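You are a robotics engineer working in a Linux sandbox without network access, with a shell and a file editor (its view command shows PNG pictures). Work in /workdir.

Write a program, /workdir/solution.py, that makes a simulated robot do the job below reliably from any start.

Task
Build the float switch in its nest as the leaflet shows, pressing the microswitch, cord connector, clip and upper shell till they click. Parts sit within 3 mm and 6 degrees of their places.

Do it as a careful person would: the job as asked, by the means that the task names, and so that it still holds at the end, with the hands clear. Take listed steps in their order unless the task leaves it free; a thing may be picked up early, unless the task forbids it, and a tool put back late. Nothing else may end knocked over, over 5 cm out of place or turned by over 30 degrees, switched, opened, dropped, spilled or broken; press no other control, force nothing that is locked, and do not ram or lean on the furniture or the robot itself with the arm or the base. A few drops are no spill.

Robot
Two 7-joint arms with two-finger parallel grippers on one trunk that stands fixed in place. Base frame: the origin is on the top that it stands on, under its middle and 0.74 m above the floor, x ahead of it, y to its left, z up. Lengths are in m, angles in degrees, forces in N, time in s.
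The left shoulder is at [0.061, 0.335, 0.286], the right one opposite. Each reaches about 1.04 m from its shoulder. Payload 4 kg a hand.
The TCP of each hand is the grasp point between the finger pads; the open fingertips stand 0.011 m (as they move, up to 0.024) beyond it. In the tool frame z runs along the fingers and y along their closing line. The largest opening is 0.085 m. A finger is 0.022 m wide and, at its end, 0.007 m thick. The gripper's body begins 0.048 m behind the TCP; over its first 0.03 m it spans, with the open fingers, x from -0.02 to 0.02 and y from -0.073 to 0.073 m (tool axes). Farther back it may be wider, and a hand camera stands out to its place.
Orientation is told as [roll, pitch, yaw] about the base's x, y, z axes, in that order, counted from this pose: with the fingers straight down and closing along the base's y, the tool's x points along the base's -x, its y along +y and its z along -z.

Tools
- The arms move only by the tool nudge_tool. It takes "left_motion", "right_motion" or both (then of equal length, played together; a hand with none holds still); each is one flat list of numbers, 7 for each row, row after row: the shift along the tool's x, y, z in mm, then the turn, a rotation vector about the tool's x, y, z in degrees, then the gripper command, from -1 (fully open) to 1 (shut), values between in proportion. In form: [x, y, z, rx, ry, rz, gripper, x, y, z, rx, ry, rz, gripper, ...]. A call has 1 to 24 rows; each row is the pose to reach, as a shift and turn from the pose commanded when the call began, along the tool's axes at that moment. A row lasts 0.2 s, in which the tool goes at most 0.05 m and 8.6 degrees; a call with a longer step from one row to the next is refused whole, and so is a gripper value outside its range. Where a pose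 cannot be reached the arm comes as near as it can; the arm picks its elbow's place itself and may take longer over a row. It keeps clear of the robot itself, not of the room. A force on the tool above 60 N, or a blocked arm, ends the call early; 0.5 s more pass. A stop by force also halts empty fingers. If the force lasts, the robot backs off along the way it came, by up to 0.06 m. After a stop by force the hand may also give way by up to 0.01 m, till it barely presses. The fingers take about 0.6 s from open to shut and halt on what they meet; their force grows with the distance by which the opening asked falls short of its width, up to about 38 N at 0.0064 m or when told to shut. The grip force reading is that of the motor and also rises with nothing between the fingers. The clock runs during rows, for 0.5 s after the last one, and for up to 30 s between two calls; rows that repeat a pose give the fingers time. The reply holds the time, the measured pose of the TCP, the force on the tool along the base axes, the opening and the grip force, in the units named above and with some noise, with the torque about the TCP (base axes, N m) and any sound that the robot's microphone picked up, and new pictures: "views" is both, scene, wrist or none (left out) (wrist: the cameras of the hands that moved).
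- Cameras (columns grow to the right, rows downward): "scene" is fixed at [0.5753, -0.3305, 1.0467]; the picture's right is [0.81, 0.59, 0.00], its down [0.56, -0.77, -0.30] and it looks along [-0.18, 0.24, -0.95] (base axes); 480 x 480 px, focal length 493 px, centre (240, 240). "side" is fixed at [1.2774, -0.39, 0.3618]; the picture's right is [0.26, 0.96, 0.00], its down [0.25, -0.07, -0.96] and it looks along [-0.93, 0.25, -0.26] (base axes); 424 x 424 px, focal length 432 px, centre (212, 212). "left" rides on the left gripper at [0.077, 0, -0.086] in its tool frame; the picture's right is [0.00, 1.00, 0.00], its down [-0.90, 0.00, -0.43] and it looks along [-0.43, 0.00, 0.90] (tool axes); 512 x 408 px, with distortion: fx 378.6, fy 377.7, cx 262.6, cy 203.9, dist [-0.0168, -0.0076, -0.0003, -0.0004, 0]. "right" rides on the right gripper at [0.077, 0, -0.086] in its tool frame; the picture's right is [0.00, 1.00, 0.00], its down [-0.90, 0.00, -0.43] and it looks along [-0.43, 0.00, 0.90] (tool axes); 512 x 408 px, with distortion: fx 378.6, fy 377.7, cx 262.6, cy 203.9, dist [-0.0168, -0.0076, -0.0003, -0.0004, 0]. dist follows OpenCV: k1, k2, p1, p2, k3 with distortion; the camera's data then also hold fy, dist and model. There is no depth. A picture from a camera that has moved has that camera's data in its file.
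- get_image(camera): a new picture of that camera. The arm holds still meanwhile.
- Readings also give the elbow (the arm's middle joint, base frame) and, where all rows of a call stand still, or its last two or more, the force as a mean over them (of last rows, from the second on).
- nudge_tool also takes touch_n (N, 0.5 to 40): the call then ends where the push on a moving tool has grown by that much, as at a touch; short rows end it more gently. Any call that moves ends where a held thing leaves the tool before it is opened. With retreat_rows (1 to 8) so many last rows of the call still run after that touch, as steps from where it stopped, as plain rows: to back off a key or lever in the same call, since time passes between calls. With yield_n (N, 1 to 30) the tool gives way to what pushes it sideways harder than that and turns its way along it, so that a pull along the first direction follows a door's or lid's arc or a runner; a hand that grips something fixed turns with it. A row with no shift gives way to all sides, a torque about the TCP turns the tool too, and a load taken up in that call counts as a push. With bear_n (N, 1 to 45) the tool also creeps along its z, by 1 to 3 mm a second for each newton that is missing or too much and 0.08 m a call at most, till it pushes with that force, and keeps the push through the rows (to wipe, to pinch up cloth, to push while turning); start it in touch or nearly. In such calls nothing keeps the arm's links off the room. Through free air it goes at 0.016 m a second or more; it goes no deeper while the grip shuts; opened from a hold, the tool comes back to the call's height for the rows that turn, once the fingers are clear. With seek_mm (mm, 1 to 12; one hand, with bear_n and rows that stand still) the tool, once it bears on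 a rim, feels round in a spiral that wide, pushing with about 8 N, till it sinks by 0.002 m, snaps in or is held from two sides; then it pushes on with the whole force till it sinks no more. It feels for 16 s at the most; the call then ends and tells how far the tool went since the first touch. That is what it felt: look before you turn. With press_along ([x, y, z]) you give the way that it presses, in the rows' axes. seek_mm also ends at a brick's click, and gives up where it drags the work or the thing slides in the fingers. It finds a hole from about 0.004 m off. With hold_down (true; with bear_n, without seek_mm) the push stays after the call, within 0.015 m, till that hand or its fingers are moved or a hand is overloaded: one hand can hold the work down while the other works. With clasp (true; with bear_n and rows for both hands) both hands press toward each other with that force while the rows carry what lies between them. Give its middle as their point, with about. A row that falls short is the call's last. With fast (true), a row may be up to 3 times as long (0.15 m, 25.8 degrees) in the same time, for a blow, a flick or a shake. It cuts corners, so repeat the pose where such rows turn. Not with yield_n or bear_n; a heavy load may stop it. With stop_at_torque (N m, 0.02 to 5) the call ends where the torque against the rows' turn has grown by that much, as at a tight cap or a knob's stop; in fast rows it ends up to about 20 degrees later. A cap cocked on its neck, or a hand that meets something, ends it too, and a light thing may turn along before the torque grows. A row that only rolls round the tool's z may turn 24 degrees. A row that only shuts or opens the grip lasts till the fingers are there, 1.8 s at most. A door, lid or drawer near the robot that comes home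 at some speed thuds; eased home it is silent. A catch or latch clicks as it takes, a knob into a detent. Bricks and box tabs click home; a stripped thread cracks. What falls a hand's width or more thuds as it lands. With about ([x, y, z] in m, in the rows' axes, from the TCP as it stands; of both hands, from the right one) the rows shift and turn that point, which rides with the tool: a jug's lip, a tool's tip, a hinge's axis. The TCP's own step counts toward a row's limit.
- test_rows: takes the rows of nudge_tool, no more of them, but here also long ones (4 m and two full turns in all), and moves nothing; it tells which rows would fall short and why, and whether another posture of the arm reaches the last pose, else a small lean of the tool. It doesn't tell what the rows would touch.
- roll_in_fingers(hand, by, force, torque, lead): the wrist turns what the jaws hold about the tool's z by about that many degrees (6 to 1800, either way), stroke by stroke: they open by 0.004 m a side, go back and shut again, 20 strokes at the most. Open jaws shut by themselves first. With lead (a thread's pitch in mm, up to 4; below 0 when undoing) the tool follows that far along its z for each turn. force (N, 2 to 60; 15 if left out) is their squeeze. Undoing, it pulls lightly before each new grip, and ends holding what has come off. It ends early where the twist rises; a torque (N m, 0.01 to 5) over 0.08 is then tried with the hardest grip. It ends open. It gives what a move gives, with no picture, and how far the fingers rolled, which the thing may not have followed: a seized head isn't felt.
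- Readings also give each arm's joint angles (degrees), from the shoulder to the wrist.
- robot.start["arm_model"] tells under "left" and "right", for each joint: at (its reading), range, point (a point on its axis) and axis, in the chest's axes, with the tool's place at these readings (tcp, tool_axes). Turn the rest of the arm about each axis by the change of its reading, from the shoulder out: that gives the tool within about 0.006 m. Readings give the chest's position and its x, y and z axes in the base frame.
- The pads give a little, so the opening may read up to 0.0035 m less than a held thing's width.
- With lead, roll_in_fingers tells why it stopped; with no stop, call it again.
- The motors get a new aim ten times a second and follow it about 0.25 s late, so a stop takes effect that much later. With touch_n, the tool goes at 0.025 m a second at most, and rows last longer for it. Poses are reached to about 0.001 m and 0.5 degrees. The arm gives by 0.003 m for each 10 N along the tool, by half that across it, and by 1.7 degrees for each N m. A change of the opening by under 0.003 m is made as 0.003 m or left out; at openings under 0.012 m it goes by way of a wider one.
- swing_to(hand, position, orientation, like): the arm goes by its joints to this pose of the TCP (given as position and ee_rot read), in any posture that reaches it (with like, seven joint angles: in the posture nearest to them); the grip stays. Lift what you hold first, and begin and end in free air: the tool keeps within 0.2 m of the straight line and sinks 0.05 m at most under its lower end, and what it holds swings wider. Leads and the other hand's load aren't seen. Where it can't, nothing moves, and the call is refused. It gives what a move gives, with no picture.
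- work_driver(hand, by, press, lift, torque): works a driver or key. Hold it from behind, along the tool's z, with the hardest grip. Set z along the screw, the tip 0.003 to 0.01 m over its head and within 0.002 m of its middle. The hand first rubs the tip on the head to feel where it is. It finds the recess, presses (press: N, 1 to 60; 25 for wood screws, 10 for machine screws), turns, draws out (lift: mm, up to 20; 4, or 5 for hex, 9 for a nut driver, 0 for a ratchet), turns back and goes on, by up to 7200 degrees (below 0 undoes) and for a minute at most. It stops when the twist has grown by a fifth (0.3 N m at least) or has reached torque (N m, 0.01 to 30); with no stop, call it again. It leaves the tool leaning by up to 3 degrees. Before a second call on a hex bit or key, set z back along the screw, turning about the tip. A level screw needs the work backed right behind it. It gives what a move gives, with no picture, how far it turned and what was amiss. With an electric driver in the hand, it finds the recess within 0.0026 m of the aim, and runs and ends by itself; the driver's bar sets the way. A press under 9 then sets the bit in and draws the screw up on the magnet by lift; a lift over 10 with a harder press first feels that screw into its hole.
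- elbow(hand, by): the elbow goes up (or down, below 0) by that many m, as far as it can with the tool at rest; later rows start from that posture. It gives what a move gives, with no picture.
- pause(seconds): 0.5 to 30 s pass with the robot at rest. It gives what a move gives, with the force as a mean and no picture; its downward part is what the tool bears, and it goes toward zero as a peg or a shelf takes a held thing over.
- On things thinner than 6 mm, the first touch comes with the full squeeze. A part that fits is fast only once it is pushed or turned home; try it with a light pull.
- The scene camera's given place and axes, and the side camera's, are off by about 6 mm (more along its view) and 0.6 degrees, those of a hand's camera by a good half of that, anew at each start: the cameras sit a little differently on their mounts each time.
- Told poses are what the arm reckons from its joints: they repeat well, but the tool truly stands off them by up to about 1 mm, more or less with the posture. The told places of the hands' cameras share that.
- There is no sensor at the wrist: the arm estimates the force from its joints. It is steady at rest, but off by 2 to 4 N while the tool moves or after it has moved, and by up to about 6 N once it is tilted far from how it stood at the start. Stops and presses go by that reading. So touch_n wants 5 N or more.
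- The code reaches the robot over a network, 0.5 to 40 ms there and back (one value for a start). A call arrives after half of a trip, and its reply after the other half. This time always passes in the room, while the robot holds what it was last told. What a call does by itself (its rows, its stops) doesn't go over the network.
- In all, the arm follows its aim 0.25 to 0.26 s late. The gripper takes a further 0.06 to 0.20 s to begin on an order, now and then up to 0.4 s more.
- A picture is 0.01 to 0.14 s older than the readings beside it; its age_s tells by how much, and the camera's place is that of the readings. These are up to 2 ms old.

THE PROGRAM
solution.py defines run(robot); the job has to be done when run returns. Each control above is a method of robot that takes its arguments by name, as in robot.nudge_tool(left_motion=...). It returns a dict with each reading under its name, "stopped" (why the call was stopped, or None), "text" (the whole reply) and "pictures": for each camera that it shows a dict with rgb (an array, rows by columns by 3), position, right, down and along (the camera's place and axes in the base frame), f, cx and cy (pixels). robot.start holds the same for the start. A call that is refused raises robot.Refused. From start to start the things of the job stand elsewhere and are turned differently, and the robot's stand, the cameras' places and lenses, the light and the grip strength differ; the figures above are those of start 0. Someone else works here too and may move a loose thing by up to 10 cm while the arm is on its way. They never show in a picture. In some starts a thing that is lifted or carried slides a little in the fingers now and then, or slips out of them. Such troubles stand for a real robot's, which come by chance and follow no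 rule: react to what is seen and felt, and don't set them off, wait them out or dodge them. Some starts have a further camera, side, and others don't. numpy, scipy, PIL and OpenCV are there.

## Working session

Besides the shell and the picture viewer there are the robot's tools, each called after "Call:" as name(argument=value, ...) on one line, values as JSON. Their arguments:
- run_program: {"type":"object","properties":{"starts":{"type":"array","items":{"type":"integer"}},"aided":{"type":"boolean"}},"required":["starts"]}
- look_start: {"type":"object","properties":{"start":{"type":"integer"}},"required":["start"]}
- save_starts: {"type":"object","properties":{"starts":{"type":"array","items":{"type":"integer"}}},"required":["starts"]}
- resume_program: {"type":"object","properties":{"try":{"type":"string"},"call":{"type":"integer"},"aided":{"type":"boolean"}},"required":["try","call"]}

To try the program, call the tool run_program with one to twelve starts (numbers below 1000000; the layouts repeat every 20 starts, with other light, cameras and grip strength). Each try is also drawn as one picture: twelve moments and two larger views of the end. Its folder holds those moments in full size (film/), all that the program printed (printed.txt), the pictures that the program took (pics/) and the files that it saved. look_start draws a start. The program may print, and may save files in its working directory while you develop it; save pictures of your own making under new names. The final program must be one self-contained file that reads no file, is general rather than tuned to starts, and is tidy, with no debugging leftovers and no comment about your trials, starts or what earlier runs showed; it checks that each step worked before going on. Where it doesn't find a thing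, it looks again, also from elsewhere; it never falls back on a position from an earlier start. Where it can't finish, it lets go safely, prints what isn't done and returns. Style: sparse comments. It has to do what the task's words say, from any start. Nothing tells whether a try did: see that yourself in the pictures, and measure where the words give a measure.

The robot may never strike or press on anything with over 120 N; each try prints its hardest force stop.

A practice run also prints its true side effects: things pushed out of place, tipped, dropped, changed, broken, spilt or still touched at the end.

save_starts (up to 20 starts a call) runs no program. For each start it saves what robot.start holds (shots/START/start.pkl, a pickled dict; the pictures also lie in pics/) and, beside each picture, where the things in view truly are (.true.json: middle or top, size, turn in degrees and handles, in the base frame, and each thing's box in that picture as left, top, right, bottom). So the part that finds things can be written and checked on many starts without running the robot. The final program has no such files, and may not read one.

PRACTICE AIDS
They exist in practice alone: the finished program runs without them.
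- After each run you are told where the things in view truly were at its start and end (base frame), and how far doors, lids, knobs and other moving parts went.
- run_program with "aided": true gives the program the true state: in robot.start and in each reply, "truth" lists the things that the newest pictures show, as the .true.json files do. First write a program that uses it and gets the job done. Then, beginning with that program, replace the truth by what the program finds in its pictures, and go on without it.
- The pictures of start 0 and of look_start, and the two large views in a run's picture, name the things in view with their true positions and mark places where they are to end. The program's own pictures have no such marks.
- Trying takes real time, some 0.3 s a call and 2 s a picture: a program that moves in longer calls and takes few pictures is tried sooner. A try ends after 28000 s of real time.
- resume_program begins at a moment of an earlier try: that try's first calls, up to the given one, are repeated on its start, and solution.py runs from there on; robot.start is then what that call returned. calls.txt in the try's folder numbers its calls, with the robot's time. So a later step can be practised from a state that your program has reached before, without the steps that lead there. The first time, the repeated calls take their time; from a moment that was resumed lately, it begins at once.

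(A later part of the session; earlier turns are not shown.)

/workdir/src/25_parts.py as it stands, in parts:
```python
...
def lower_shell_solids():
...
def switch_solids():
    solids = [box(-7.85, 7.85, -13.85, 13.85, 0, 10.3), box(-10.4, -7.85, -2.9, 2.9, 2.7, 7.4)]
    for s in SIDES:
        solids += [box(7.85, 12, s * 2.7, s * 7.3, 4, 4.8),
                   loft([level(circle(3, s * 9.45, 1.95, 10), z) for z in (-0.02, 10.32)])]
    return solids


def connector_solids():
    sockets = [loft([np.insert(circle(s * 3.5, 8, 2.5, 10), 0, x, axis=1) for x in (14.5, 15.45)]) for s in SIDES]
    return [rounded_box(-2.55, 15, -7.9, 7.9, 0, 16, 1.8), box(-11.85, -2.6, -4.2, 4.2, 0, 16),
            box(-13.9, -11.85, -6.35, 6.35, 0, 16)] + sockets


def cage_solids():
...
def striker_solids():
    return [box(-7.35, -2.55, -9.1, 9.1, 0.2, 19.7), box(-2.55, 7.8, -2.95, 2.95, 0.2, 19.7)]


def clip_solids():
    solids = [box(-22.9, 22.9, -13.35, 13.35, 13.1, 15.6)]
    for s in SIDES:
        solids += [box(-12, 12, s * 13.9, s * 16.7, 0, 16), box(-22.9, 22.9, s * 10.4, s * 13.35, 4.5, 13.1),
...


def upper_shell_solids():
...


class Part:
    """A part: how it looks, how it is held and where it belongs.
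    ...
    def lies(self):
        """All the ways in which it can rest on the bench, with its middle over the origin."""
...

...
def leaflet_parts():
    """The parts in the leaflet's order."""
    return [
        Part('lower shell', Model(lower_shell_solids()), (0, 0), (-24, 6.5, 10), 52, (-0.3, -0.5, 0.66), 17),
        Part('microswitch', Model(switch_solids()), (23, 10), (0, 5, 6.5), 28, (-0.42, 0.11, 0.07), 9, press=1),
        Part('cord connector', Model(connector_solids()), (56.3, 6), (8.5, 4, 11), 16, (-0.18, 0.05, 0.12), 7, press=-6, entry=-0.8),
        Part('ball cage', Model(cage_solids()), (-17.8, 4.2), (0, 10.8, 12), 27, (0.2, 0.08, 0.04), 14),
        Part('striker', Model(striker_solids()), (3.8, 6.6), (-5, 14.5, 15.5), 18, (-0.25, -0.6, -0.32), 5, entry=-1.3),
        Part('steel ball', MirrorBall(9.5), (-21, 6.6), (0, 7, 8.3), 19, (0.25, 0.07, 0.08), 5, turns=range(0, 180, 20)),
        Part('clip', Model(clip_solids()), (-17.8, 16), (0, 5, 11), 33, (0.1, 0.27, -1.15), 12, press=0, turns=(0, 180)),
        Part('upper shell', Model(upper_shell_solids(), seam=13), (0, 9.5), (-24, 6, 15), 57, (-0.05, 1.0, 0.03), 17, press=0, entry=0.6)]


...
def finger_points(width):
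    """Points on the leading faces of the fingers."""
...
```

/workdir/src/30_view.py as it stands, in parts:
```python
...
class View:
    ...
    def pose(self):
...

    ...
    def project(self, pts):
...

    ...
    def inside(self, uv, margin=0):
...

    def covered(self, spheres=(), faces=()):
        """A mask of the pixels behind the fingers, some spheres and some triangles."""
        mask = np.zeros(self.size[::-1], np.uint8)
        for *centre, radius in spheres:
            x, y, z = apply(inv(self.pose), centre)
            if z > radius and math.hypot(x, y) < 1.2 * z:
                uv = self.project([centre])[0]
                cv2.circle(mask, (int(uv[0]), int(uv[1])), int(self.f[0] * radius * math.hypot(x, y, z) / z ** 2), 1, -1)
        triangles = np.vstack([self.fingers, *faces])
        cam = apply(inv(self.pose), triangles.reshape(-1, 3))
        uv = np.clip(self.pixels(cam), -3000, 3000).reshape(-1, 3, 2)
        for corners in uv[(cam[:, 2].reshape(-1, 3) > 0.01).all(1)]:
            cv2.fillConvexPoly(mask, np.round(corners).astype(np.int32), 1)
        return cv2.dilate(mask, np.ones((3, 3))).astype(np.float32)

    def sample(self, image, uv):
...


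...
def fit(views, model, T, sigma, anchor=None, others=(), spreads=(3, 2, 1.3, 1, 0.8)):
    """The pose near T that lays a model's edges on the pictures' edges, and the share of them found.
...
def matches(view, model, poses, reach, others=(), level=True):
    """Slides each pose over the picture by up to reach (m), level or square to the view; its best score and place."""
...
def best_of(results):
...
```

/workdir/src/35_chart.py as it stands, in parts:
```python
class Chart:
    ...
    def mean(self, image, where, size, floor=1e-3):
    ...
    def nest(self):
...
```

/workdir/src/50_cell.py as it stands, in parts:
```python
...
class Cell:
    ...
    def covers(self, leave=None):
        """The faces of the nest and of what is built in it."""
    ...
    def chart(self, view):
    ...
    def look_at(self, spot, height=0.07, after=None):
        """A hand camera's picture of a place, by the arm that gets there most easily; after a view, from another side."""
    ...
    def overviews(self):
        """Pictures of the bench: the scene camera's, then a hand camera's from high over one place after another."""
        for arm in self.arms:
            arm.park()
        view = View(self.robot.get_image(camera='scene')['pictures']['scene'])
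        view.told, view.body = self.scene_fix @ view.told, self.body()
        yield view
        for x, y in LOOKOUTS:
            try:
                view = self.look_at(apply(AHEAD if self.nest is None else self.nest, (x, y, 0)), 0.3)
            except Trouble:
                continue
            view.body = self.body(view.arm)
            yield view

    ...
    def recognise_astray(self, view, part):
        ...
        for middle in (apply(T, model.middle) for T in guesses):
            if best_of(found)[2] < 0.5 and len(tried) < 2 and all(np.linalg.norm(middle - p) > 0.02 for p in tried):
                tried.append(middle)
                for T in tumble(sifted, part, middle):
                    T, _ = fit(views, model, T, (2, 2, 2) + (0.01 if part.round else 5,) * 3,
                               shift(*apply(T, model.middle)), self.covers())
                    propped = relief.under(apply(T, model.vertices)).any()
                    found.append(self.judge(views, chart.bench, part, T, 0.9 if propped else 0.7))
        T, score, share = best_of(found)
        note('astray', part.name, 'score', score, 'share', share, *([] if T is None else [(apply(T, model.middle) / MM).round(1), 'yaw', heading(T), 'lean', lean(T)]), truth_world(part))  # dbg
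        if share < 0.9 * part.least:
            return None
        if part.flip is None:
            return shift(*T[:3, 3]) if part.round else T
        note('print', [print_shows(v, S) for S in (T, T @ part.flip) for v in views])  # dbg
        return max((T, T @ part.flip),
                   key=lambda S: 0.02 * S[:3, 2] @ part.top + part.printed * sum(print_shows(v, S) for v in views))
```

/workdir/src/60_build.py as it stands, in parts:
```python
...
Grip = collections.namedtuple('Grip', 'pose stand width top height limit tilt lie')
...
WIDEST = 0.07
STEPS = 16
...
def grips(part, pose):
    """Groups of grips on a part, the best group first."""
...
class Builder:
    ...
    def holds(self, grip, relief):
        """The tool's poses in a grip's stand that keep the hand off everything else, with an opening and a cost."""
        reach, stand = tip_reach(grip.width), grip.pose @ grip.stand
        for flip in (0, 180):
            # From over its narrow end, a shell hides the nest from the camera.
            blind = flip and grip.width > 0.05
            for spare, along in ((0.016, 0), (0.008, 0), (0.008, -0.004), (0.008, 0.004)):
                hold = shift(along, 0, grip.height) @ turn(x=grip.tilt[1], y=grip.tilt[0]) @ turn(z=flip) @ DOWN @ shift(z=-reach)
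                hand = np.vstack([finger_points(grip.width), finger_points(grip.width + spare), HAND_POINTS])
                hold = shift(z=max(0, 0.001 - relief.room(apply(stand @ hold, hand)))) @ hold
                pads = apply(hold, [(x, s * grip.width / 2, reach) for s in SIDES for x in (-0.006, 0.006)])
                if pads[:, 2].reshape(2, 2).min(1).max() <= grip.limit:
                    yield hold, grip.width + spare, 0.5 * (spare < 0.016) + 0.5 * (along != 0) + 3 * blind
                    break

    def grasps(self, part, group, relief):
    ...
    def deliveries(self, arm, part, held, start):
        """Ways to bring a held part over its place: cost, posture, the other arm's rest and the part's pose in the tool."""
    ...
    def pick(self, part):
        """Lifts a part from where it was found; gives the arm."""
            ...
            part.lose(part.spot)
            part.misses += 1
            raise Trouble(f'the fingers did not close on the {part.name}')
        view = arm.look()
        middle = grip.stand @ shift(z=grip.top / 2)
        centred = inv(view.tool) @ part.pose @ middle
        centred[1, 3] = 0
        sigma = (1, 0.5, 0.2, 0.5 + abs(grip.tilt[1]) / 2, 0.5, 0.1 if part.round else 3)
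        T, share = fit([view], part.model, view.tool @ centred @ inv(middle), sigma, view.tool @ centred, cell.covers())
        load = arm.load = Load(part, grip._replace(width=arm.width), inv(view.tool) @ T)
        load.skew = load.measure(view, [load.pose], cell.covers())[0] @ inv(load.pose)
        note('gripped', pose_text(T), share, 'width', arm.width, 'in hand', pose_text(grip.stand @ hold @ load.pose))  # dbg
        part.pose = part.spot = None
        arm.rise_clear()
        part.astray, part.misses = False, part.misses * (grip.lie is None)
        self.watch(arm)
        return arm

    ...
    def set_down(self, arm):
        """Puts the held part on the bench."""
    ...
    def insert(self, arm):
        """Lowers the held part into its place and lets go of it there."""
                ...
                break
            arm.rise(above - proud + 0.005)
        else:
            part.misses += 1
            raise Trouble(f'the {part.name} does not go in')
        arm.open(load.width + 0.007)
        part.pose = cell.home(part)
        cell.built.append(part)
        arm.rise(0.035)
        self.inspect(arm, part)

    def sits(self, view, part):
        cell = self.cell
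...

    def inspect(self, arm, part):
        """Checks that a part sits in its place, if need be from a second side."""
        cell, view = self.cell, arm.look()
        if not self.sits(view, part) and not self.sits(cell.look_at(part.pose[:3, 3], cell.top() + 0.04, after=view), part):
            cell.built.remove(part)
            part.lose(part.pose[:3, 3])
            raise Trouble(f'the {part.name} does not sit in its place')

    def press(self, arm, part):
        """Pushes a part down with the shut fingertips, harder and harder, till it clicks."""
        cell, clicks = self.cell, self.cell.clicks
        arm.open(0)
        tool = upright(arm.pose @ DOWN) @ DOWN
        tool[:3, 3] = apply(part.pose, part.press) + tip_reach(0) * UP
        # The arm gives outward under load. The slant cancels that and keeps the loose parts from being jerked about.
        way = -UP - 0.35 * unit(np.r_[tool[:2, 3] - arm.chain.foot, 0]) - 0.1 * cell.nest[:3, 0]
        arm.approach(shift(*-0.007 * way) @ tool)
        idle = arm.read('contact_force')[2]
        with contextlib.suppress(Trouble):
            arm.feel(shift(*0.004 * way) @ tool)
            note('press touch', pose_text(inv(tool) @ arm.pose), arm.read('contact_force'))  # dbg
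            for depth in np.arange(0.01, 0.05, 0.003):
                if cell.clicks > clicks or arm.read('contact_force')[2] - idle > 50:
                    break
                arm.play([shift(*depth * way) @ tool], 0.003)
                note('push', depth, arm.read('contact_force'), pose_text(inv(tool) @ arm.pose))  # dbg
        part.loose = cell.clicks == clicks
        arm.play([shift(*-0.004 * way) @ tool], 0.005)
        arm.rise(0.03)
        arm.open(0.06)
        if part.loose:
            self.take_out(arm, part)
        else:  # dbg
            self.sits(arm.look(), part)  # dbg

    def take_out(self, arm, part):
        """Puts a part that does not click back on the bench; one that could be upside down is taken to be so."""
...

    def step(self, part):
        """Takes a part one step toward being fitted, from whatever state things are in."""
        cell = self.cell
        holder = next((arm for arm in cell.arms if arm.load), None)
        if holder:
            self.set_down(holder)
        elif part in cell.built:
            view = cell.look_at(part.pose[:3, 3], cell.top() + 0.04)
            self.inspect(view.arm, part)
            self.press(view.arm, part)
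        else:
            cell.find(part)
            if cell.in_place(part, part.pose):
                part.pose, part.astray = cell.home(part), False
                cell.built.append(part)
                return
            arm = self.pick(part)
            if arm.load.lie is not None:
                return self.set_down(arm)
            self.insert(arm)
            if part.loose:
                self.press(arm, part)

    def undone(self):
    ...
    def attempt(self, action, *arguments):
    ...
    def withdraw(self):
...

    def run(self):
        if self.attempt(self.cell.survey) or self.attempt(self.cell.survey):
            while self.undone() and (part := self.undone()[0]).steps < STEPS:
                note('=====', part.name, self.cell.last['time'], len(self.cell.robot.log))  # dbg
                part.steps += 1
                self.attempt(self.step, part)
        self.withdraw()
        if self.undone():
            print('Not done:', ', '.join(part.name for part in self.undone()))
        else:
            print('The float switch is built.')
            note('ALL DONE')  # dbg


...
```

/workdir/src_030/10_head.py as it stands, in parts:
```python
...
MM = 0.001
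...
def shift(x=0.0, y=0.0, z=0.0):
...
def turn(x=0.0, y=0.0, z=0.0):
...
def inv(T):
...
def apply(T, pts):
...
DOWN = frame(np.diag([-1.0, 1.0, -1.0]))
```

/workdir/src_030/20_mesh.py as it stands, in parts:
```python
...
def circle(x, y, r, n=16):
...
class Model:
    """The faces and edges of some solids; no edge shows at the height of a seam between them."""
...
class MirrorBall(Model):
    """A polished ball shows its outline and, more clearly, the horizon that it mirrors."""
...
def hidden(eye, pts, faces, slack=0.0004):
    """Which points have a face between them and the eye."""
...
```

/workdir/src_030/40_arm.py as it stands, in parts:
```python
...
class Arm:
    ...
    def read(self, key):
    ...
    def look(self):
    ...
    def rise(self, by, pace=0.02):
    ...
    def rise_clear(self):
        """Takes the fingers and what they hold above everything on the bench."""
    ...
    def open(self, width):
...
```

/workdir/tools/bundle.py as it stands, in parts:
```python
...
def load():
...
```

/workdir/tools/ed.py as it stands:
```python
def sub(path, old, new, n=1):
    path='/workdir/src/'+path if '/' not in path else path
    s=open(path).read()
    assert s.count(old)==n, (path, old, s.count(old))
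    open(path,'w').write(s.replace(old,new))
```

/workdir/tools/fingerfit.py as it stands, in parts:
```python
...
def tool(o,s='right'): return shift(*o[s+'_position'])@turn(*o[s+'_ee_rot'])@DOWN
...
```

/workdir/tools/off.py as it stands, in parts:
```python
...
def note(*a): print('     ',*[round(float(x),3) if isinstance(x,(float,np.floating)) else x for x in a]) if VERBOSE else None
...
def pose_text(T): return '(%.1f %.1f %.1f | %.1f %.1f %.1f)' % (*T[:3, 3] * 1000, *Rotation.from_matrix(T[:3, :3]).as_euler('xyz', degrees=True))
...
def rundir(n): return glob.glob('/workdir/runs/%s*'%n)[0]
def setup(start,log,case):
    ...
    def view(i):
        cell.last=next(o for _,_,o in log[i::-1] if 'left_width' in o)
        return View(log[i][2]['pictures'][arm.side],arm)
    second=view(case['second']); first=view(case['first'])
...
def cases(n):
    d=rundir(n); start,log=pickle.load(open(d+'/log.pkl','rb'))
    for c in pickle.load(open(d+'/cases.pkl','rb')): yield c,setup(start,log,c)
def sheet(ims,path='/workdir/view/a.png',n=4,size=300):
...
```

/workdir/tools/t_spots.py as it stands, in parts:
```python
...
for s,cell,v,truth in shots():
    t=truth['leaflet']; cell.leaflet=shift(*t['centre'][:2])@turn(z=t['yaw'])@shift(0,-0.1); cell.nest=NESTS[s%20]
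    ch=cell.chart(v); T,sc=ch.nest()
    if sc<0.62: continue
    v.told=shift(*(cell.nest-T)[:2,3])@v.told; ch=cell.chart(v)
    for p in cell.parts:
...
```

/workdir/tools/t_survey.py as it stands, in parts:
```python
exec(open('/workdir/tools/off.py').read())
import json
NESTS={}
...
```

View /workdir/runs/036_start45/film.png

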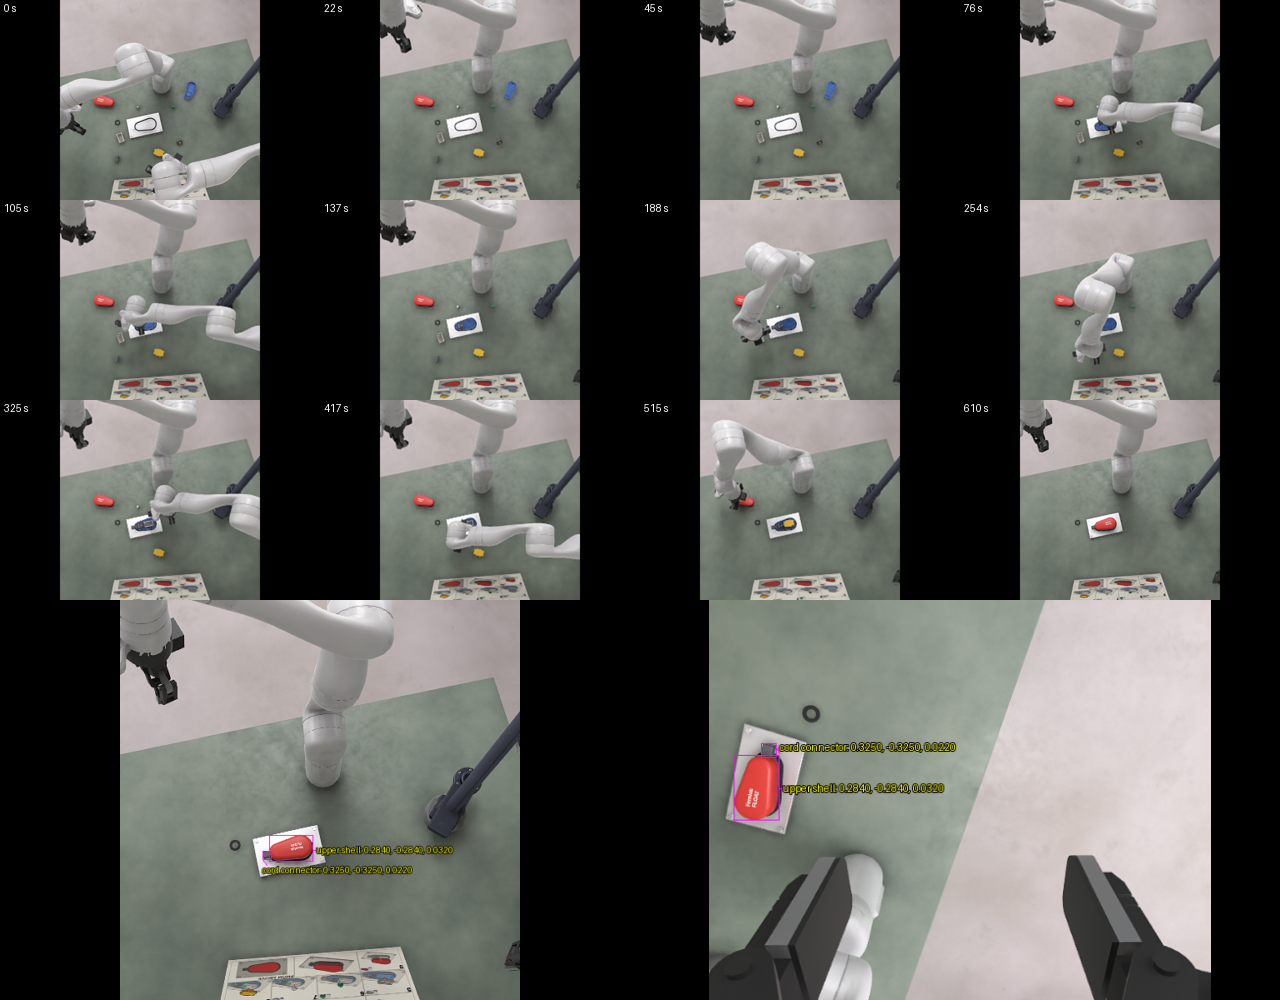

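```bash
cd /workdir; cat > /tmp/v.py <<'EOF'
exec(open('/workdir/tools/off.py').read())
start,log=pickle.load(open(rundir('036_start45')+'/log.pkl','rb'))
ims=[]
for i,(k,a,o) in enumerate(log):
    if k=='get_image' and (263<=i<=264 or 276<i<310):
        im=np.ascontiguousarray(o['pictures'][a['camera']]['rgb'][...,::-1]); im=np.ascontiguousarray(im[60:380,100:420]); cv2.putText(im,str(i),(5,20),0,0.6,(0,0,255),2); ims.append(im)
sheet(ims[:12],n=4,size=380)
EOF
python3 /tmp/v.py; pgrep -f t_spots; cat /tmp/spots.txt; tail -5 tools/t_spots.py
```

```text
        if not near.any() or ch.known[near].mean()<0.98 or near.sum()<0.9*np.pi*((p.radius+0.015)/0.002)**2: continue
        sp=ch.spots(p); k=[i for i,(m,q) in enumerate(sp) if np.linalg.norm((q-c)[:2])<0.02]
        R[p.name].append((s,round(sp[k[0]][0],1) if k else 99,k[0] if k else -1,round(min([m for i,(m,q) in enumerate(sp) if i not in k]+[50]),1)))
for n,r in R.items():
    print(n,len(r),'worst',sorted(r,key=lambda x:-x[1])[:5],'\n     rank',[x for x in r if x[2]!=0],'\n     false',sorted(x[3] for x in r)[:6])
```

View /workdir/view/a.png

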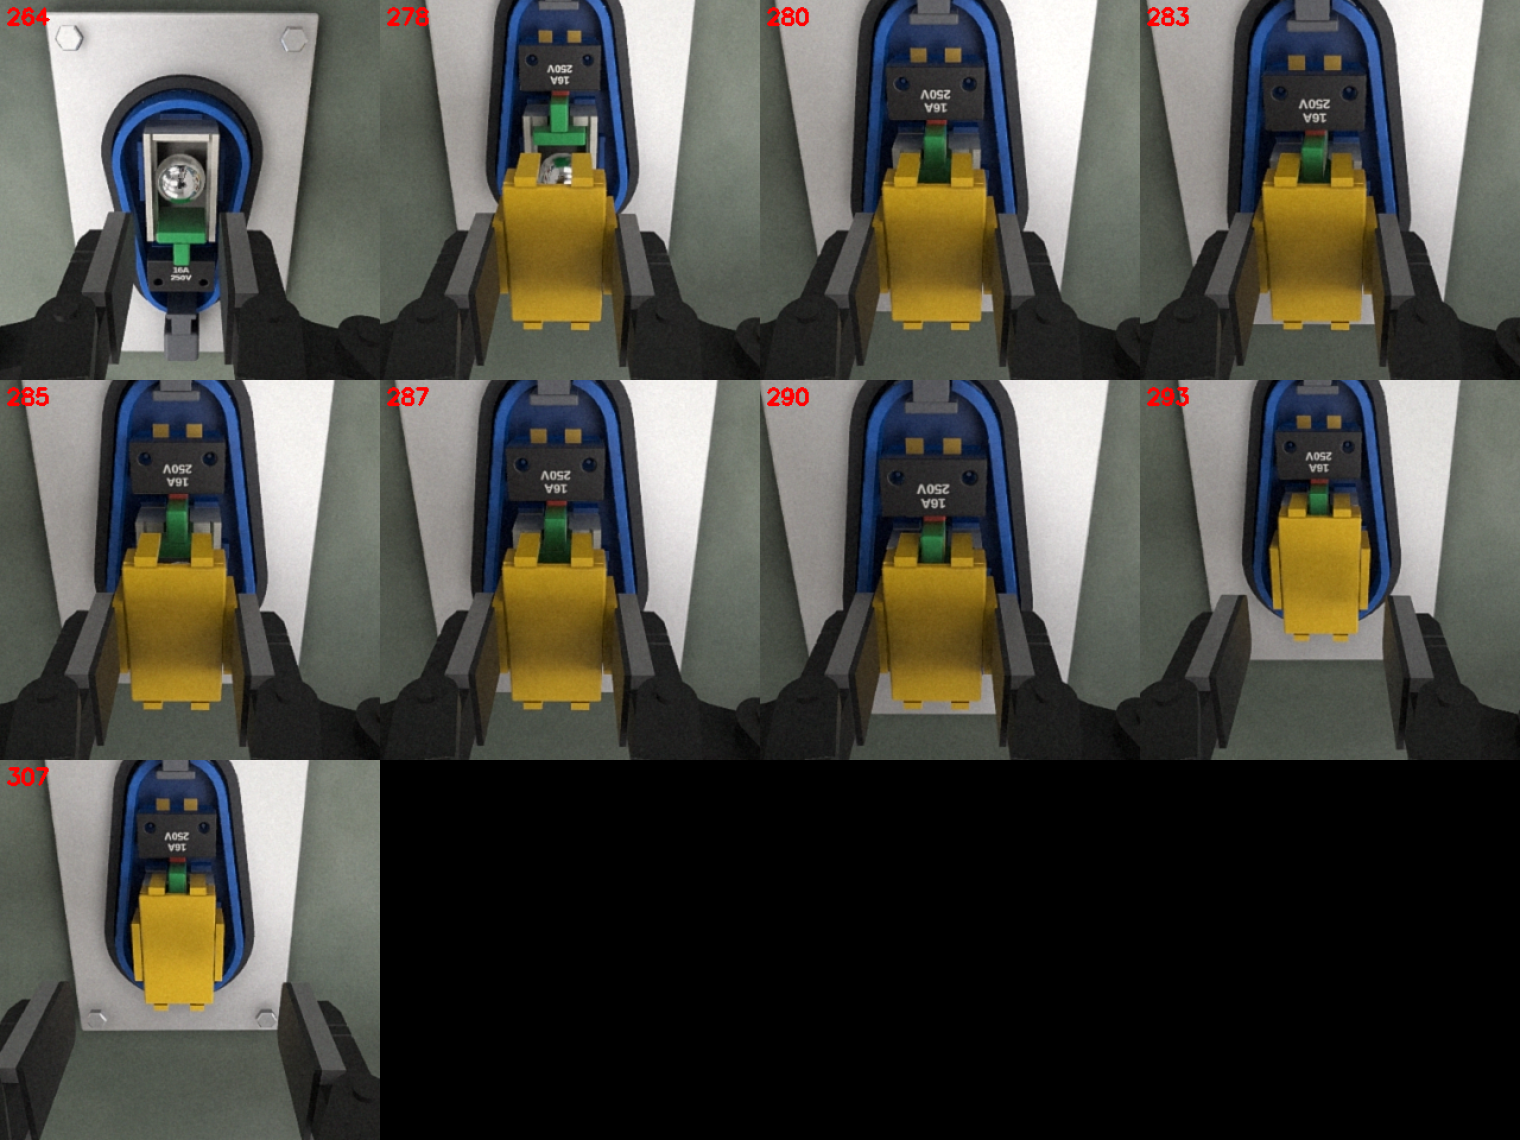

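```bash
cd /workdir; cp -r src src_036; python3 - <<'EOF'
exec(open('tools/ed.py').read())
sub('tools/t_spots.py','''    t=truth['leaflet']; cell.leaflet=shift(*t['centre'][:2])@turn(z=t['yaw'])@shift(0,-0.1); cell.nest=NESTS[s%20]
    ch=cell.chart(v); T,sc=ch.nest()
''','''    ch=cell.chart(v); T,sc=ch.nest()
    t=truth['leaflet']; cell.leaflet=shift(*t['centre'][:2])@turn(z=t['yaw'])@shift(0,-0.1); cell.nest=NESTS[s%20]
''')
EOF
timeout 560 python3 tools/t_spots.py > /tmp/spots.txt 2>&1; cat /tmp/spots.txt
```

```text
lower shell 92 worst [(1005, 3.5, 0, 50), (1045, 3.4, 0, 50), (1085, 3.1, 0, 50), (1013, 2.5, 0, 50), (1088, 2.1, 0, 50)] 
     rank [] 
     false [9.1, 9.8, 11.2, 12.1, 13.0, 13.2]
microswitch 102 worst [(1000, 4.0, 0, 5.6), (1095, 2.7, 1, 2.3), (1088, 2.1, 0, 5.5), (1008, 1.4, 0, 3.1), (1066, 1.4, 0, 4.3)] 
     rank [(1095, 2.7, 1, 2.3)] 
     false [1.8, 2.0, 2.1, 2.3, 2.3, 2.5]
cord connector 96 worst [(1002, 0.8, 0, 3.7), (1019, 0.8, 0, 4.1), (4, 0.7, 0, 3.7), (1102, 0.7, 0, 3.1), (2, 0.6, 0, 3.6)] 
     rank [] 
     false [2.2, 2.2, 2.3, 2.4, 2.5, 2.6]
ball cage 93 worst [(1015, 0.9, 0, 7.3), (1055, 0.9, 0, 2.5), (6, 0.5, 0, 3.2), (1074, 0.4, 0, 2.2), (1006, 0.3, 0, 4.7)] 
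     rank [] 
     false [1.3, 1.3, 1.5, 1.6, 1.8, 1.9]
striker 103 worst [(1085, 1.7, 0, 50), (1037, 1.1, 0, 50), (1063, 1.1, 0, 50), (1057, 1.0, 0, 50), (1003, 0.8, 0, 50)] 
     rank [] 
     false [11.4, 12.0, 12.0, 12.1, 13.2, 13.2]
steel ball 95 worst [(12, 1.6, 0, 2.7), (1002, 1.6, 0, 2.8), (1019, 1.6, 0, 3.6), (1004, 1.4, 0, 2.4), (1047, 1.4, 0, 2.9)] 
     rank [] 
     false [1.9, 1.9, 2.1, 2.2, 2.2, 2.2]
clip 94 worst [(1015, 1.9, 0, 50), (1007, 1.4, 0, 50), (1031, 1.3, 0, 50), (1027, 1.0, 0, 50), (11, 0.7, 0, 50)] 
     rank [] 
     false [14.8, 15.2, 15.8, 50, 50, 50]
upper shell 90 worst [(1013, 0.8, 0, 50), (1053, 0.7, 0, 50), (1032, 0.5, 0, 15.4), (1101, 0.5, 0, 15.4), (2, 0.4, 0, 50)] 
     rank [] 
     false [9.6, 9.8, 10.5, 11.1, 11.3, 11.5]
```

```bash
cd /workdir; python3 - <<'EOF'
import glob,ast,re,collections
src=''.join(open(f).read() for f in sorted(glob.glob('/workdir/src/*.py')))
src=''.join(l for l in src.splitlines(True) if not l.rstrip().endswith('# dbg'))
open('/tmp/final.py','w').write(src)
t=ast.parse(src)
names=collections.Counter(re.findall(r'[A-Za-z_][A-Za-z_0-9]*',src))
for n in ast.walk(t):
    if isinstance(n,(ast.FunctionDef,ast.ClassDef)) and names[n.name]<2: print('unused def',n.name)
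    if isinstance(n,ast.Attribute) and isinstance(n.ctx,ast.Store) and not any(isinstance(m,ast.Attribute) and m.attr==n.attr and isinstance(m.ctx,ast.Load) for m in ast.walk(t)): print('unused attr',n.attr)
    if isinstance(n,ast.FunctionDef):
        st={m.id for m in ast.walk(n) if isinstance(m,ast.Name) and isinstance(m.ctx,ast.Store)}|{a.arg for a in n.args.args}
        ld={m.id for m in ast.walk(n) if isinstance(m,ast.Name) and isinstance(m.ctx,ast.Load)}
        if st-ld-{'_','self'}: print('unused local',n.name,st-ld-{'_','self'})
for n in t.body:
    if isinstance(n,ast.Assign):
        for x in n.targets:
            if isinstance(x,ast.Name) and names[x.id]<2: print('unused const',x.id)
print(len(src.splitlines()),[ (i+1,len(l)) for i,l in enumerate(src.splitlines()) if len(l)>125])
print([l for l in src.splitlines() if '#' in l])
print([w for w in ('note','pose_text','truth','VERBOSE','trace','open(') if w in src])
EOF
python3 -m pyflakes /tmp/final.py 2>&1 | head
```

```text
unused local recognise_astray {'score'}
unused local pick {'share'}
1809 [(347, 133), (352, 138), (654, 131), (662, 132), (1408, 128), (1469, 126), (1476, 131), (1513, 133), (1529, 130)]
['# ---------------------------------------------------------------- geometry', '# ---------------------------------------------------------------- shapes (mm)', "# ---------------------------------------------------------------- the job's things (mm)", "# Each stands on z = 0 with +x toward the cord's end of the float.", '# ---------------------------------------------------------------- the gripper (mm, tool frame)', '# ---------------------------------------------------------------- pictures', '# ---------------------------------------------------------------- arms', '# ----------------------------------------------------------------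 the bench and what is on it', '# ---------------------------------------------------------------- handling', "# The fingers come down a stand's z and close along its y. Lie is how the part is to be set down; None means fitted.", '            # From over its narrow end, a shell hides the nest from the camera.', '        # The arm gives outward under load. The slant cancels that and keeps the loose parts from being jerked about.']
['open(']
python3.13: No module named pyflakes
```

```bash
cd /workdir; awk 'length>120 {print FILENAME":"FNR": "length": "$0}' src/*.py | grep -v '# dbg$' | cut -c1-200
```

```text
src/25_parts.py:119: 133:         Part('cord connector', Model(connector_solids()), (56.3, 6), (8.5, 4, 11), 16, (-0.18, 0.05, 0.12), 7, press=-6, entry=-0.8),
src/25_parts.py:122: 121:         Part('steel ball', MirrorBall(9.5), (-21, 6.6), (0, 7, 8.3), 19, (0.25, 0.07, 0.08), 5, turns=range(0, 180, 20)),
src/25_parts.py:123: 121:         Part('clip', Model(clip_solids()), (-17.8, 16), (0, 5, 11), 33, (0.1, 0.27, -1.15), 12, press=0, turns=(0, 180)),
src/25_parts.py:124: 138:         Part('upper shell', Model(upper_shell_solids(), seam=13), (0, 9.5), (-24, 6, 15), 57, (-0.05, 1.0, 0.03), 17, press=0, entry=0.6)]
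src/30_view.py:59: 121:         bent = np.array([x * s + 2 * p1 * x * y + p2 * (r2 + 2 * x * x), y * s + p1 * (r2 + 2 * y * y) + 2 * p2 * x * y])
src/30_view.py:83: 121:                 cv2.circle(mask, (int(uv[0]), int(uv[1])), int(self.f[0] * radius * math.hypot(x, y, z) / z ** 2), 1, -1)
src/30_view.py:216: 124:     return len(part.turns) == 1 and fit([view], part.model, T @ part.half_turn, (1.5,) * 6, others=others)[1] > share + 0.04
src/30_view.py:237: 123:         yield first + second - max(0, np.linalg.norm(a - b) / MM - 2) / 2, shift(*(a + b) / 2 - apply(A, model.middle)) @ A
src/30_view.py:254: 124:     """How much some views speak for a pose, and the share of its edges that they show, allowing for the cameras' errors."""
src/30_view.py:266: 131:     weights = np.maximum((areas * (eye - pts)).sum(1), 0) * view.inside(uv) * ~hidden(eye, pts, np.vstack([view.fingers, *others]))
src/30_view.py:274: 132:     light = [view.sample(view.rgb, view.project(apply(T, np.array(list(itertools.product(range(-6, -1), ys, [10.3]))) * MM))).mean()
src/40_arm.py:81: 121:         """Whether a posture keeps off the joints' limits and off a straight wrist, where the elbow would swing about."""
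src/40_arm.py:209: 121:         pts = [finger_points(self.width)] + ([apply(self.load.pose, self.load.part.model.vertices)] if self.load else [])
src/50_cell.py:123: 122:         """A hand camera's picture of a place, by the arm that gets there most easily; after a view, from another side."""
src/50_cell.py:312: 123:         hits = [hit for spot in spots for hit in matches(view, part.model, [shift(*spot) @ T for T in part.lies()], 0.025)]
src/50_cell.py:321: 128:         if any(other is not part and other.spot is not None and np.linalg.norm((middle - other.spot)[:2]) < other.radius + 0.004
src/60_build.py:22: 126:         T, share = best_of(fit([view], self.part.model, view.tool @ T, sigma, view.tool @ self.pads, others) for T in guesses)
src/60_build.py:29: 131:         swung = [view.tool @ self.pads @ turn(y=a) @ inv(self.pads) @ was for a in ([0] if self.part.round else range(-32, 33, 4))]
src/60_build.py:68: 133:         yield [Grip(pose, stand, width, top, 0.001, top - 0.003, tilt, inv(stand)) for stand, width, top in stands if width < WIDEST]
src/60_build.py:84: 130:                 hold = shift(along, 0, grip.height) @ turn(x=grip.tilt[1], y=grip.tilt[0]) @ turn(z=flip) @ DOWN @ shift(z=-reach)
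src/60_build.py:101: 124:                     cost += min([end[0] for end in self.deliveries(arm, part, inv(grip.stand @ hold), q)], default=math.inf)
src/60_build.py:110: 124:         """Ways to bring a held part over its place: cost, posture, the other arm's rest and the part's pose in the tool."""
src/60_build.py:193: 123:                 if limit > 4 or any(g.cost + cost < limit + 1 for g in self.grasps(part, next(grips(part, pose)), relief)):
src/60_build.py:272: 124:         if not self.sits(view, part) and not self.sits(cell.look_at(part.pose[:3, 3], cell.top() + 0.04, after=view), part):
```

```bash
cd /workdir; cat > /tmp/e.py <<'EOF'
exec(open('tools/ed.py').read())
s=open('src/25_parts.py').read()
a=s.index("        Part('lower shell'"); b=s.index("# ---------------------------------------------------------------- the gripper")
s=s[:a]+'''        Part('lower shell', Model(lower_shell_solids()), place=(0, 0),
             grip=(-24, 6.5, 10), width=52, colour=(-0.3, -0.5, 0.66), core=17),
        Part('microswitch', Model(switch_solids()), place=(23, 10), press=1,
             grip=(0, 5, 6.5), width=28, colour=(-0.42, 0.11, 0.07), core=9),
        Part('cord connector', Model(connector_solids()), place=(56.3, 6), press=-6, entry=-0.8,
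             grip=(8.5, 4, 11), width=16, colour=(-0.18, 0.05, 0.12), core=7),
        Part('ball cage', Model(cage_solids()), place=(-17.8, 4.2),
             grip=(0, 10.8, 12), width=27, colour=(0.2, 0.08, 0.04), core=14),
        Part('striker', Model(striker_solids()), place=(3.8, 6.6), entry=-1.3,
             grip=(-5, 14.5, 15.5), width=18, colour=(-0.25, -0.6, -0.32), core=5),
        Part('steel ball', MirrorBall(9.5), place=(-21, 6.6), turns=range(0, 180, 20),
             grip=(0, 7, 8.3), width=19, colour=(0.25, 0.07, 0.08), core=5),
        Part('clip', Model(clip_solids()), place=(-17.8, 16), press=0, turns=(0, 180),
             grip=(0, 5, 11), width=33, colour=(0.1, 0.27, -1.15), core=12),
        Part('upper shell', Model(upper_shell_solids(), seam=13), place=(0, 9.5), press=0, entry=0.6,
             grip=(-24, 6, 15), width=57, colour=(-0.05, 1.0, 0.03), core=17)]


'''+s[b:]
open('src/25_parts.py','w').write(s)
f='src/30_view.py'
sub(f,'''        bent = np.array([x * s + 2 * p1 * x * y + p2 * (r2 + 2 * x * x), y * s + p1 * (r2 + 2 * y * y) + 2 * p2 * x * y])
''','''        bent = np.array([x * s + 2 * p1 * x * y + p2 * (r2 + 2 * x * x),
                         y * s + 2 * p2 * x * y + p1 * (r2 + 2 * y * y)])
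''')
sub(f,'''                uv = self.project([centre])[0]
                cv2.circle(mask, (int(uv[0]), int(uv[1])), int(self.f[0] * radius * math.hypot(x, y, z) / z ** 2), 1, -1)
''','''                u, v = self.project([centre])[0]
                cv2.circle(mask, (int(u), int(v)), int(self.f[0] * radius * math.hypot(x, y, z) / z ** 2), 1, -1)
''')
sub(f,'''    return len(part.turns) == 1 and fit([view], part.model, T @ part.half_turn, (1.5,) * 6, others=others)[1] > share + 0.04
''','''    _, turned = fit([view], part.model, T @ part.half_turn, (1.5,) * 6, others=others)
    return len(part.turns) == 1 and turned > share + 0.04
''')
sub(f,'''        yield first + second - max(0, np.linalg.norm(a - b) / MM - 2) / 2, shift(*(a + b) / 2 - apply(A, model.middle)) @ A
''','''        miss = max(0, np.linalg.norm(a - b) / MM - 2)
        yield first + second - miss / 2, shift(*(a + b) / 2 - apply(A, model.middle)) @ A
''')
sub(f,'''and the share of its edges that they show, allowing for the cameras' errors."""''','''and the share of its edges that they show; each may be a little off."""''')
sub(f,'''    weights = np.maximum((areas * (eye - pts)).sum(1), 0) * view.inside(uv) * ~hidden(eye, pts, np.vstack([view.fingers, *others]))
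''','''    seen = view.inside(uv) & ~hidden(eye, pts, np.vstack([view.fingers, *others]))
    weights = np.maximum((areas * (eye - pts)).sum(1), 0) * seen
''')
sub(f,'''    light = [view.sample(view.rgb, view.project(apply(T, np.array(list(itertools.product(range(-6, -1), ys, [10.3]))) * MM))).mean()
             for ys in (range(-4, 5), (-10, -9, -8, 8, 9, 10))]
    return math.log((light[0] + 8) / (light[1] + 8)) - 0.12
''','''    patches = (np.array(list(itertools.product(range(-6, -1), ys, [10.3]))) * MM
               for ys in (range(-4, 5), (-10, -9, -8, 8, 9, 10)))
    middle, sides = (view.sample(view.rgb, view.project(apply(T, patch))).mean() for patch in patches)
    return math.log((middle + 8) / (sides + 8)) - 0.12
''')
f='src/40_arm.py'
sub(f,'''keeps off the joints' limits and off a straight wrist, where the elbow would swing about.''','''keeps off the joints' limits and off a straight wrist, where the elbow swings about.''')
sub(f,'''        pts = [finger_points(self.width)] + ([apply(self.load.pose, self.load.part.model.vertices)] if self.load else [])
''','''        pts = [finger_points(self.width)]
        if self.load:
            pts.append(apply(self.load.pose, self.load.part.model.vertices))
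''')
f='src/50_cell.py'
sub(f,'''"""A hand camera's picture of a place, by the arm that gets there most easily; after a view, from another side."""''','''"""A picture of a place by the hand that gets there most easily; after a view, from another side."""''')
sub(f,'''        hits = [hit for spot in spots for hit in matches(view, part.model, [shift(*spot) @ T for T in part.lies()], 0.025)]
''','''        hits = [hit for spot in spots
                for hit in matches(view, part.model, [shift(*spot) @ T for T in part.lies()], 0.025)]
''')
sub(f,'''        if any(other is not part and other.spot is not None and np.linalg.norm((middle - other.spot)[:2]) < other.radius + 0.004
               for other in self.parts):
''','''        if any(np.linalg.norm((middle - other.spot)[:2]) < other.radius + 0.004
               for other in self.parts if other is not part and other.spot is not None):
''')
sub(f,'''        T, score, share = best_of(found)
        note('astray', part.name, 'score', score,''','''        T, _, share = best_of(found)
        note('astray', part.name, 'score', _,''')
f='src/60_build.py'
sub(f,'''        T, share = best_of(fit([view], self.part.model, view.tool @ T, sigma, view.tool @ self.pads, others) for T in guesses)
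''','''        pads = view.tool @ self.pads
        T, share = best_of(fit([view], self.part.model, view.tool @ T, sigma, pads, others) for T in guesses)
''')
sub(f,'''        swung = [view.tool @ self.pads @ turn(y=a) @ inv(self.pads) @ was for a in ([0] if self.part.round else range(-32, 33, 4))]
''','''        swung = [view.tool @ self.pads @ turn(y=a) @ inv(self.pads) @ was
                 for a in ([0] if self.part.round else range(-32, 33, 4))]
''')
sub(f,'''        yield [Grip(pose, stand, width, top, 0.001, top - 0.003, tilt, inv(stand)) for stand, width, top in stands if width < WIDEST]
''','''        yield [Grip(pose, stand, width, top, 0.001, top - 0.003, tilt, inv(stand))
               for stand, width, top in stands if width < WIDEST]
''')
sub(f,'''            blind = flip and grip.width > 0.05
''','''            blind = flip and grip.width > 0.05
            tip = turn(x=grip.tilt[1], y=grip.tilt[0]) @ turn(z=flip) @ DOWN
''')
sub(f,'''                hold = shift(along, 0, grip.height) @ turn(x=grip.tilt[1], y=grip.tilt[0]) @ turn(z=flip) @ DOWN @ shift(z=-reach)
''','''                hold = shift(along, 0, grip.height) @ tip @ shift(z=-reach)
''')
sub(f,'''                    cost += min([end[0] for end in self.deliveries(arm, part, inv(grip.stand @ hold), q)], default=math.inf)
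''','''                    ends = self.deliveries(arm, part, inv(grip.stand @ hold), q)
                    cost += min((end[0] for end in ends), default=math.inf)
''')
sub(f,'''cost, posture, the other arm's rest and the part's pose in the tool."""''','''cost, posture, the other arm's rest, its pose in the tool."""''')
sub(f,'''                if limit > 4 or any(g.cost + cost < limit + 1 for g in self.grasps(part, next(grips(part, pose)), relief)):
''','''                grasps = self.grasps(part, next(grips(part, pose)), relief)
                if limit > 4 or any(grasp.cost + cost < limit + 1 for grasp in grasps):
''')
sub(f,'''        T, share = fit([view], part.model, view.tool @ centred @ inv(middle), sigma, view.tool @ centred, cell.covers())
''','''        T, _ = fit([view], part.model, view.tool @ centred @ inv(middle), sigma, view.tool @ centred, cell.covers())
''')
sub(f,"note('gripped', pose_text(T), share,","note('gripped', pose_text(T), _,")
sub(f,'''        part.pose = part.spot = None
        arm.rise_clear()
''','''        part.pose, part.spot, part.loose = None, None, part.press is not None
        arm.rise_clear()
''')
sub(f,'''    def inspect(self, arm, part):
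        """Checks that a part sits in its place, if need be from a second side."""
        cell, view = self.cell, arm.look()
        if not self.sits(view, part) and not self.sits(cell.look_at(part.pose[:3, 3], cell.top() + 0.04, after=view), part):
            cell.built.remove(part)
''','''    def look_into(self, part, after=None):
        return self.cell.look_at(part.pose[:3, 3], self.cell.top() + 0.04, after)

    def inspect(self, view, part):
        """Checks that a part sits in its place, if need be from a second side."""
        if not self.sits(view, part) and not self.sits(self.look_into(part, after=view), part):
            self.cell.built.remove(part)
''')
sub(f,'''        arm.rise(0.035)
        self.inspect(arm, part)
''','''        arm.rise(0.035)
        self.inspect(arm.look(), part)
''')
sub(f,'''            self.take_out(arm, part)
        else:  # dbg
            self.sits(arm.look(), part)  # dbg
''','''            self.take_out(arm, part)
''')
sub(f,'''        self.inspect(arm, part)
        self.cell.built.remove(part)
''','''        self.inspect(arm.look(), part)
        self.cell.built.remove(part)
''')
sub(f,'''    def step(self, part):
''','''    def clear_away(self, arm):
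        """Sets down a part that has been in the nest, and checks the loose part that it may have moved there."""
        self.set_down(arm)
        for part in self.cell.built[-1:]:
            if part.press is None:
                self.inspect(self.look_into(part), part)

    def step(self, part):
''')
sub(f,'''            self.set_down(holder)
        elif part in cell.built:
            view = cell.look_at(part.pose[:3, 3], cell.top() + 0.04)
            self.inspect(view.arm, part)
''','''            self.clear_away(holder)
        elif part in cell.built:
            view = self.look_into(part)
            self.inspect(view, part)
''')
sub(f,'''            arm = self.pick(part)
            if arm.load.lie is not None:
                return self.set_down(arm)
            self.insert(arm)
            if part.loose:
                self.press(arm, part)
''','''            in_nest = np.linalg.norm(part.spot - cell.nest[:3, 3]) < 0.06
            arm = self.pick(part)
            if arm.load.lie is None:
                self.insert(arm)
                if part.loose:
                    self.press(arm, part)
            elif in_nest:
                self.clear_away(arm)
            else:
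                self.set_down(arm)
''')
sub(f,'''    def run(self):
        if self.attempt(self.cell.survey) or self.attempt(self.cell.survey):
            while self.undone() and (part := self.undone()[0]).steps < STEPS:
                note('=====', part.name, self.cell.last['time'], len(self.cell.robot.log))  # dbg
                part.steps += 1
                self.attempt(self.step, part)
        self.withdraw()
''','''    def build(self):
        if self.attempt(self.cell.survey) or self.attempt(self.cell.survey):
            while self.undone() and (part := self.undone()[0]).steps < STEPS:
                note('=====', part.name, self.cell.last['time'], len(self.cell.robot.log))  # dbg
                part.steps += 1
                self.attempt(self.step, part)

    def run(self):
        try:
            self.build()
        finally:
            self.withdraw()
''')
EOF
python3 /tmp/e.py; awk 'length>120 {print FILENAME":"FNR": "length": "$0}' src/*.py | grep -v '# dbg$' | cut -c1-200; grep -n "inspect(" src/*.py tools/x*.py; sed -n '/def step/,/def undone/p' src/60_build.py; cat tools/x_drop.py; cat tools/x1.py
```

```text
src/60_build.py:265:        self.inspect(arm.look(), part)
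src/60_build.py:278:    def inspect(self, view, part):
src/60_build.py:312:        self.inspect(arm.look(), part)
src/60_build.py:325:                self.inspect(self.look_into(part), part)
src/60_build.py:335:            self.inspect(view, part)
    def step(self, part):
        """Takes a part one step toward being fitted, from whatever state things are in."""
        cell = self.cell
        holder = next((arm for arm in cell.arms if arm.load), None)
        if holder:
            self.clear_away(holder)
        elif part in cell.built:
            view = self.look_into(part)
            self.inspect(view, part)
            self.press(view.arm, part)
        else:
            cell.find(part)
            if cell.in_place(part, part.pose):
                part.pose, part.astray = cell.home(part), False
                cell.built.append(part)
                return
            in_nest = np.linalg.norm(part.spot - cell.nest[:3, 3]) < 0.06
            arm = self.pick(part)
            if arm.load.lie is None:
                self.insert(arm)
                if part.loose:
                    self.press(arm, part)
            elif in_nest:
                self.clear_away(arm)
            else:
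                self.set_down(arm)

    def undone(self):

_pick = Builder.pick
_DROPS = collections.Counter()
MODE, TIMES, WHICH = 'bench', 1, None
def _dropping_pick(self, part):
    arm = _pick(self, part)
    if arm.load.lie is not None or _DROPS[part.name] >= TIMES or (WHICH and part.name not in WHICH):
        return arm
    _DROPS[part.name] += 1
    rng = np.random.default_rng(int(abs(arm.pose[:2, 3].sum()) * 1e6))
    cell, load = self.cell, arm.load
    if MODE == 'nest':
        _, q, rest, load.pose = min(self.deliveries(arm, part, load.pose, arm.joints), key=lambda o: o[0])
        cell.bring(arm, q, rest)
    back = arm.aim
    for _ in range(30):
        if MODE == 'nest':
            T = shift(*rng.uniform(-1, 1, 2) * (0.025, 0.025)) @ back @ turn(0, rng.uniform(-10, 10), rng.uniform(-20, 20))
        else:
            big = 0.3 if 'shell' in part.name or part.round else 1
            T = back @ turn(big * rng.uniform(-35, 35), big * rng.uniform(-50, 50), 0)
        q, cost, rest = cell.reach(arm, [T], 0.06)
        if cost < 1.5 and np.abs(q - arm.joints).max() < 70:
            cell.bring(arm, q, rest)
            break
    arm.open(load.width + 0.012)
    arm.open(0)
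    part.lose(apply(arm.pose, (0, 0, 0.02)))
    raise Trouble(f'TEST DROP of the {part.name}')
Builder.pick = _dropping_pick
MODE = 'nest'
```

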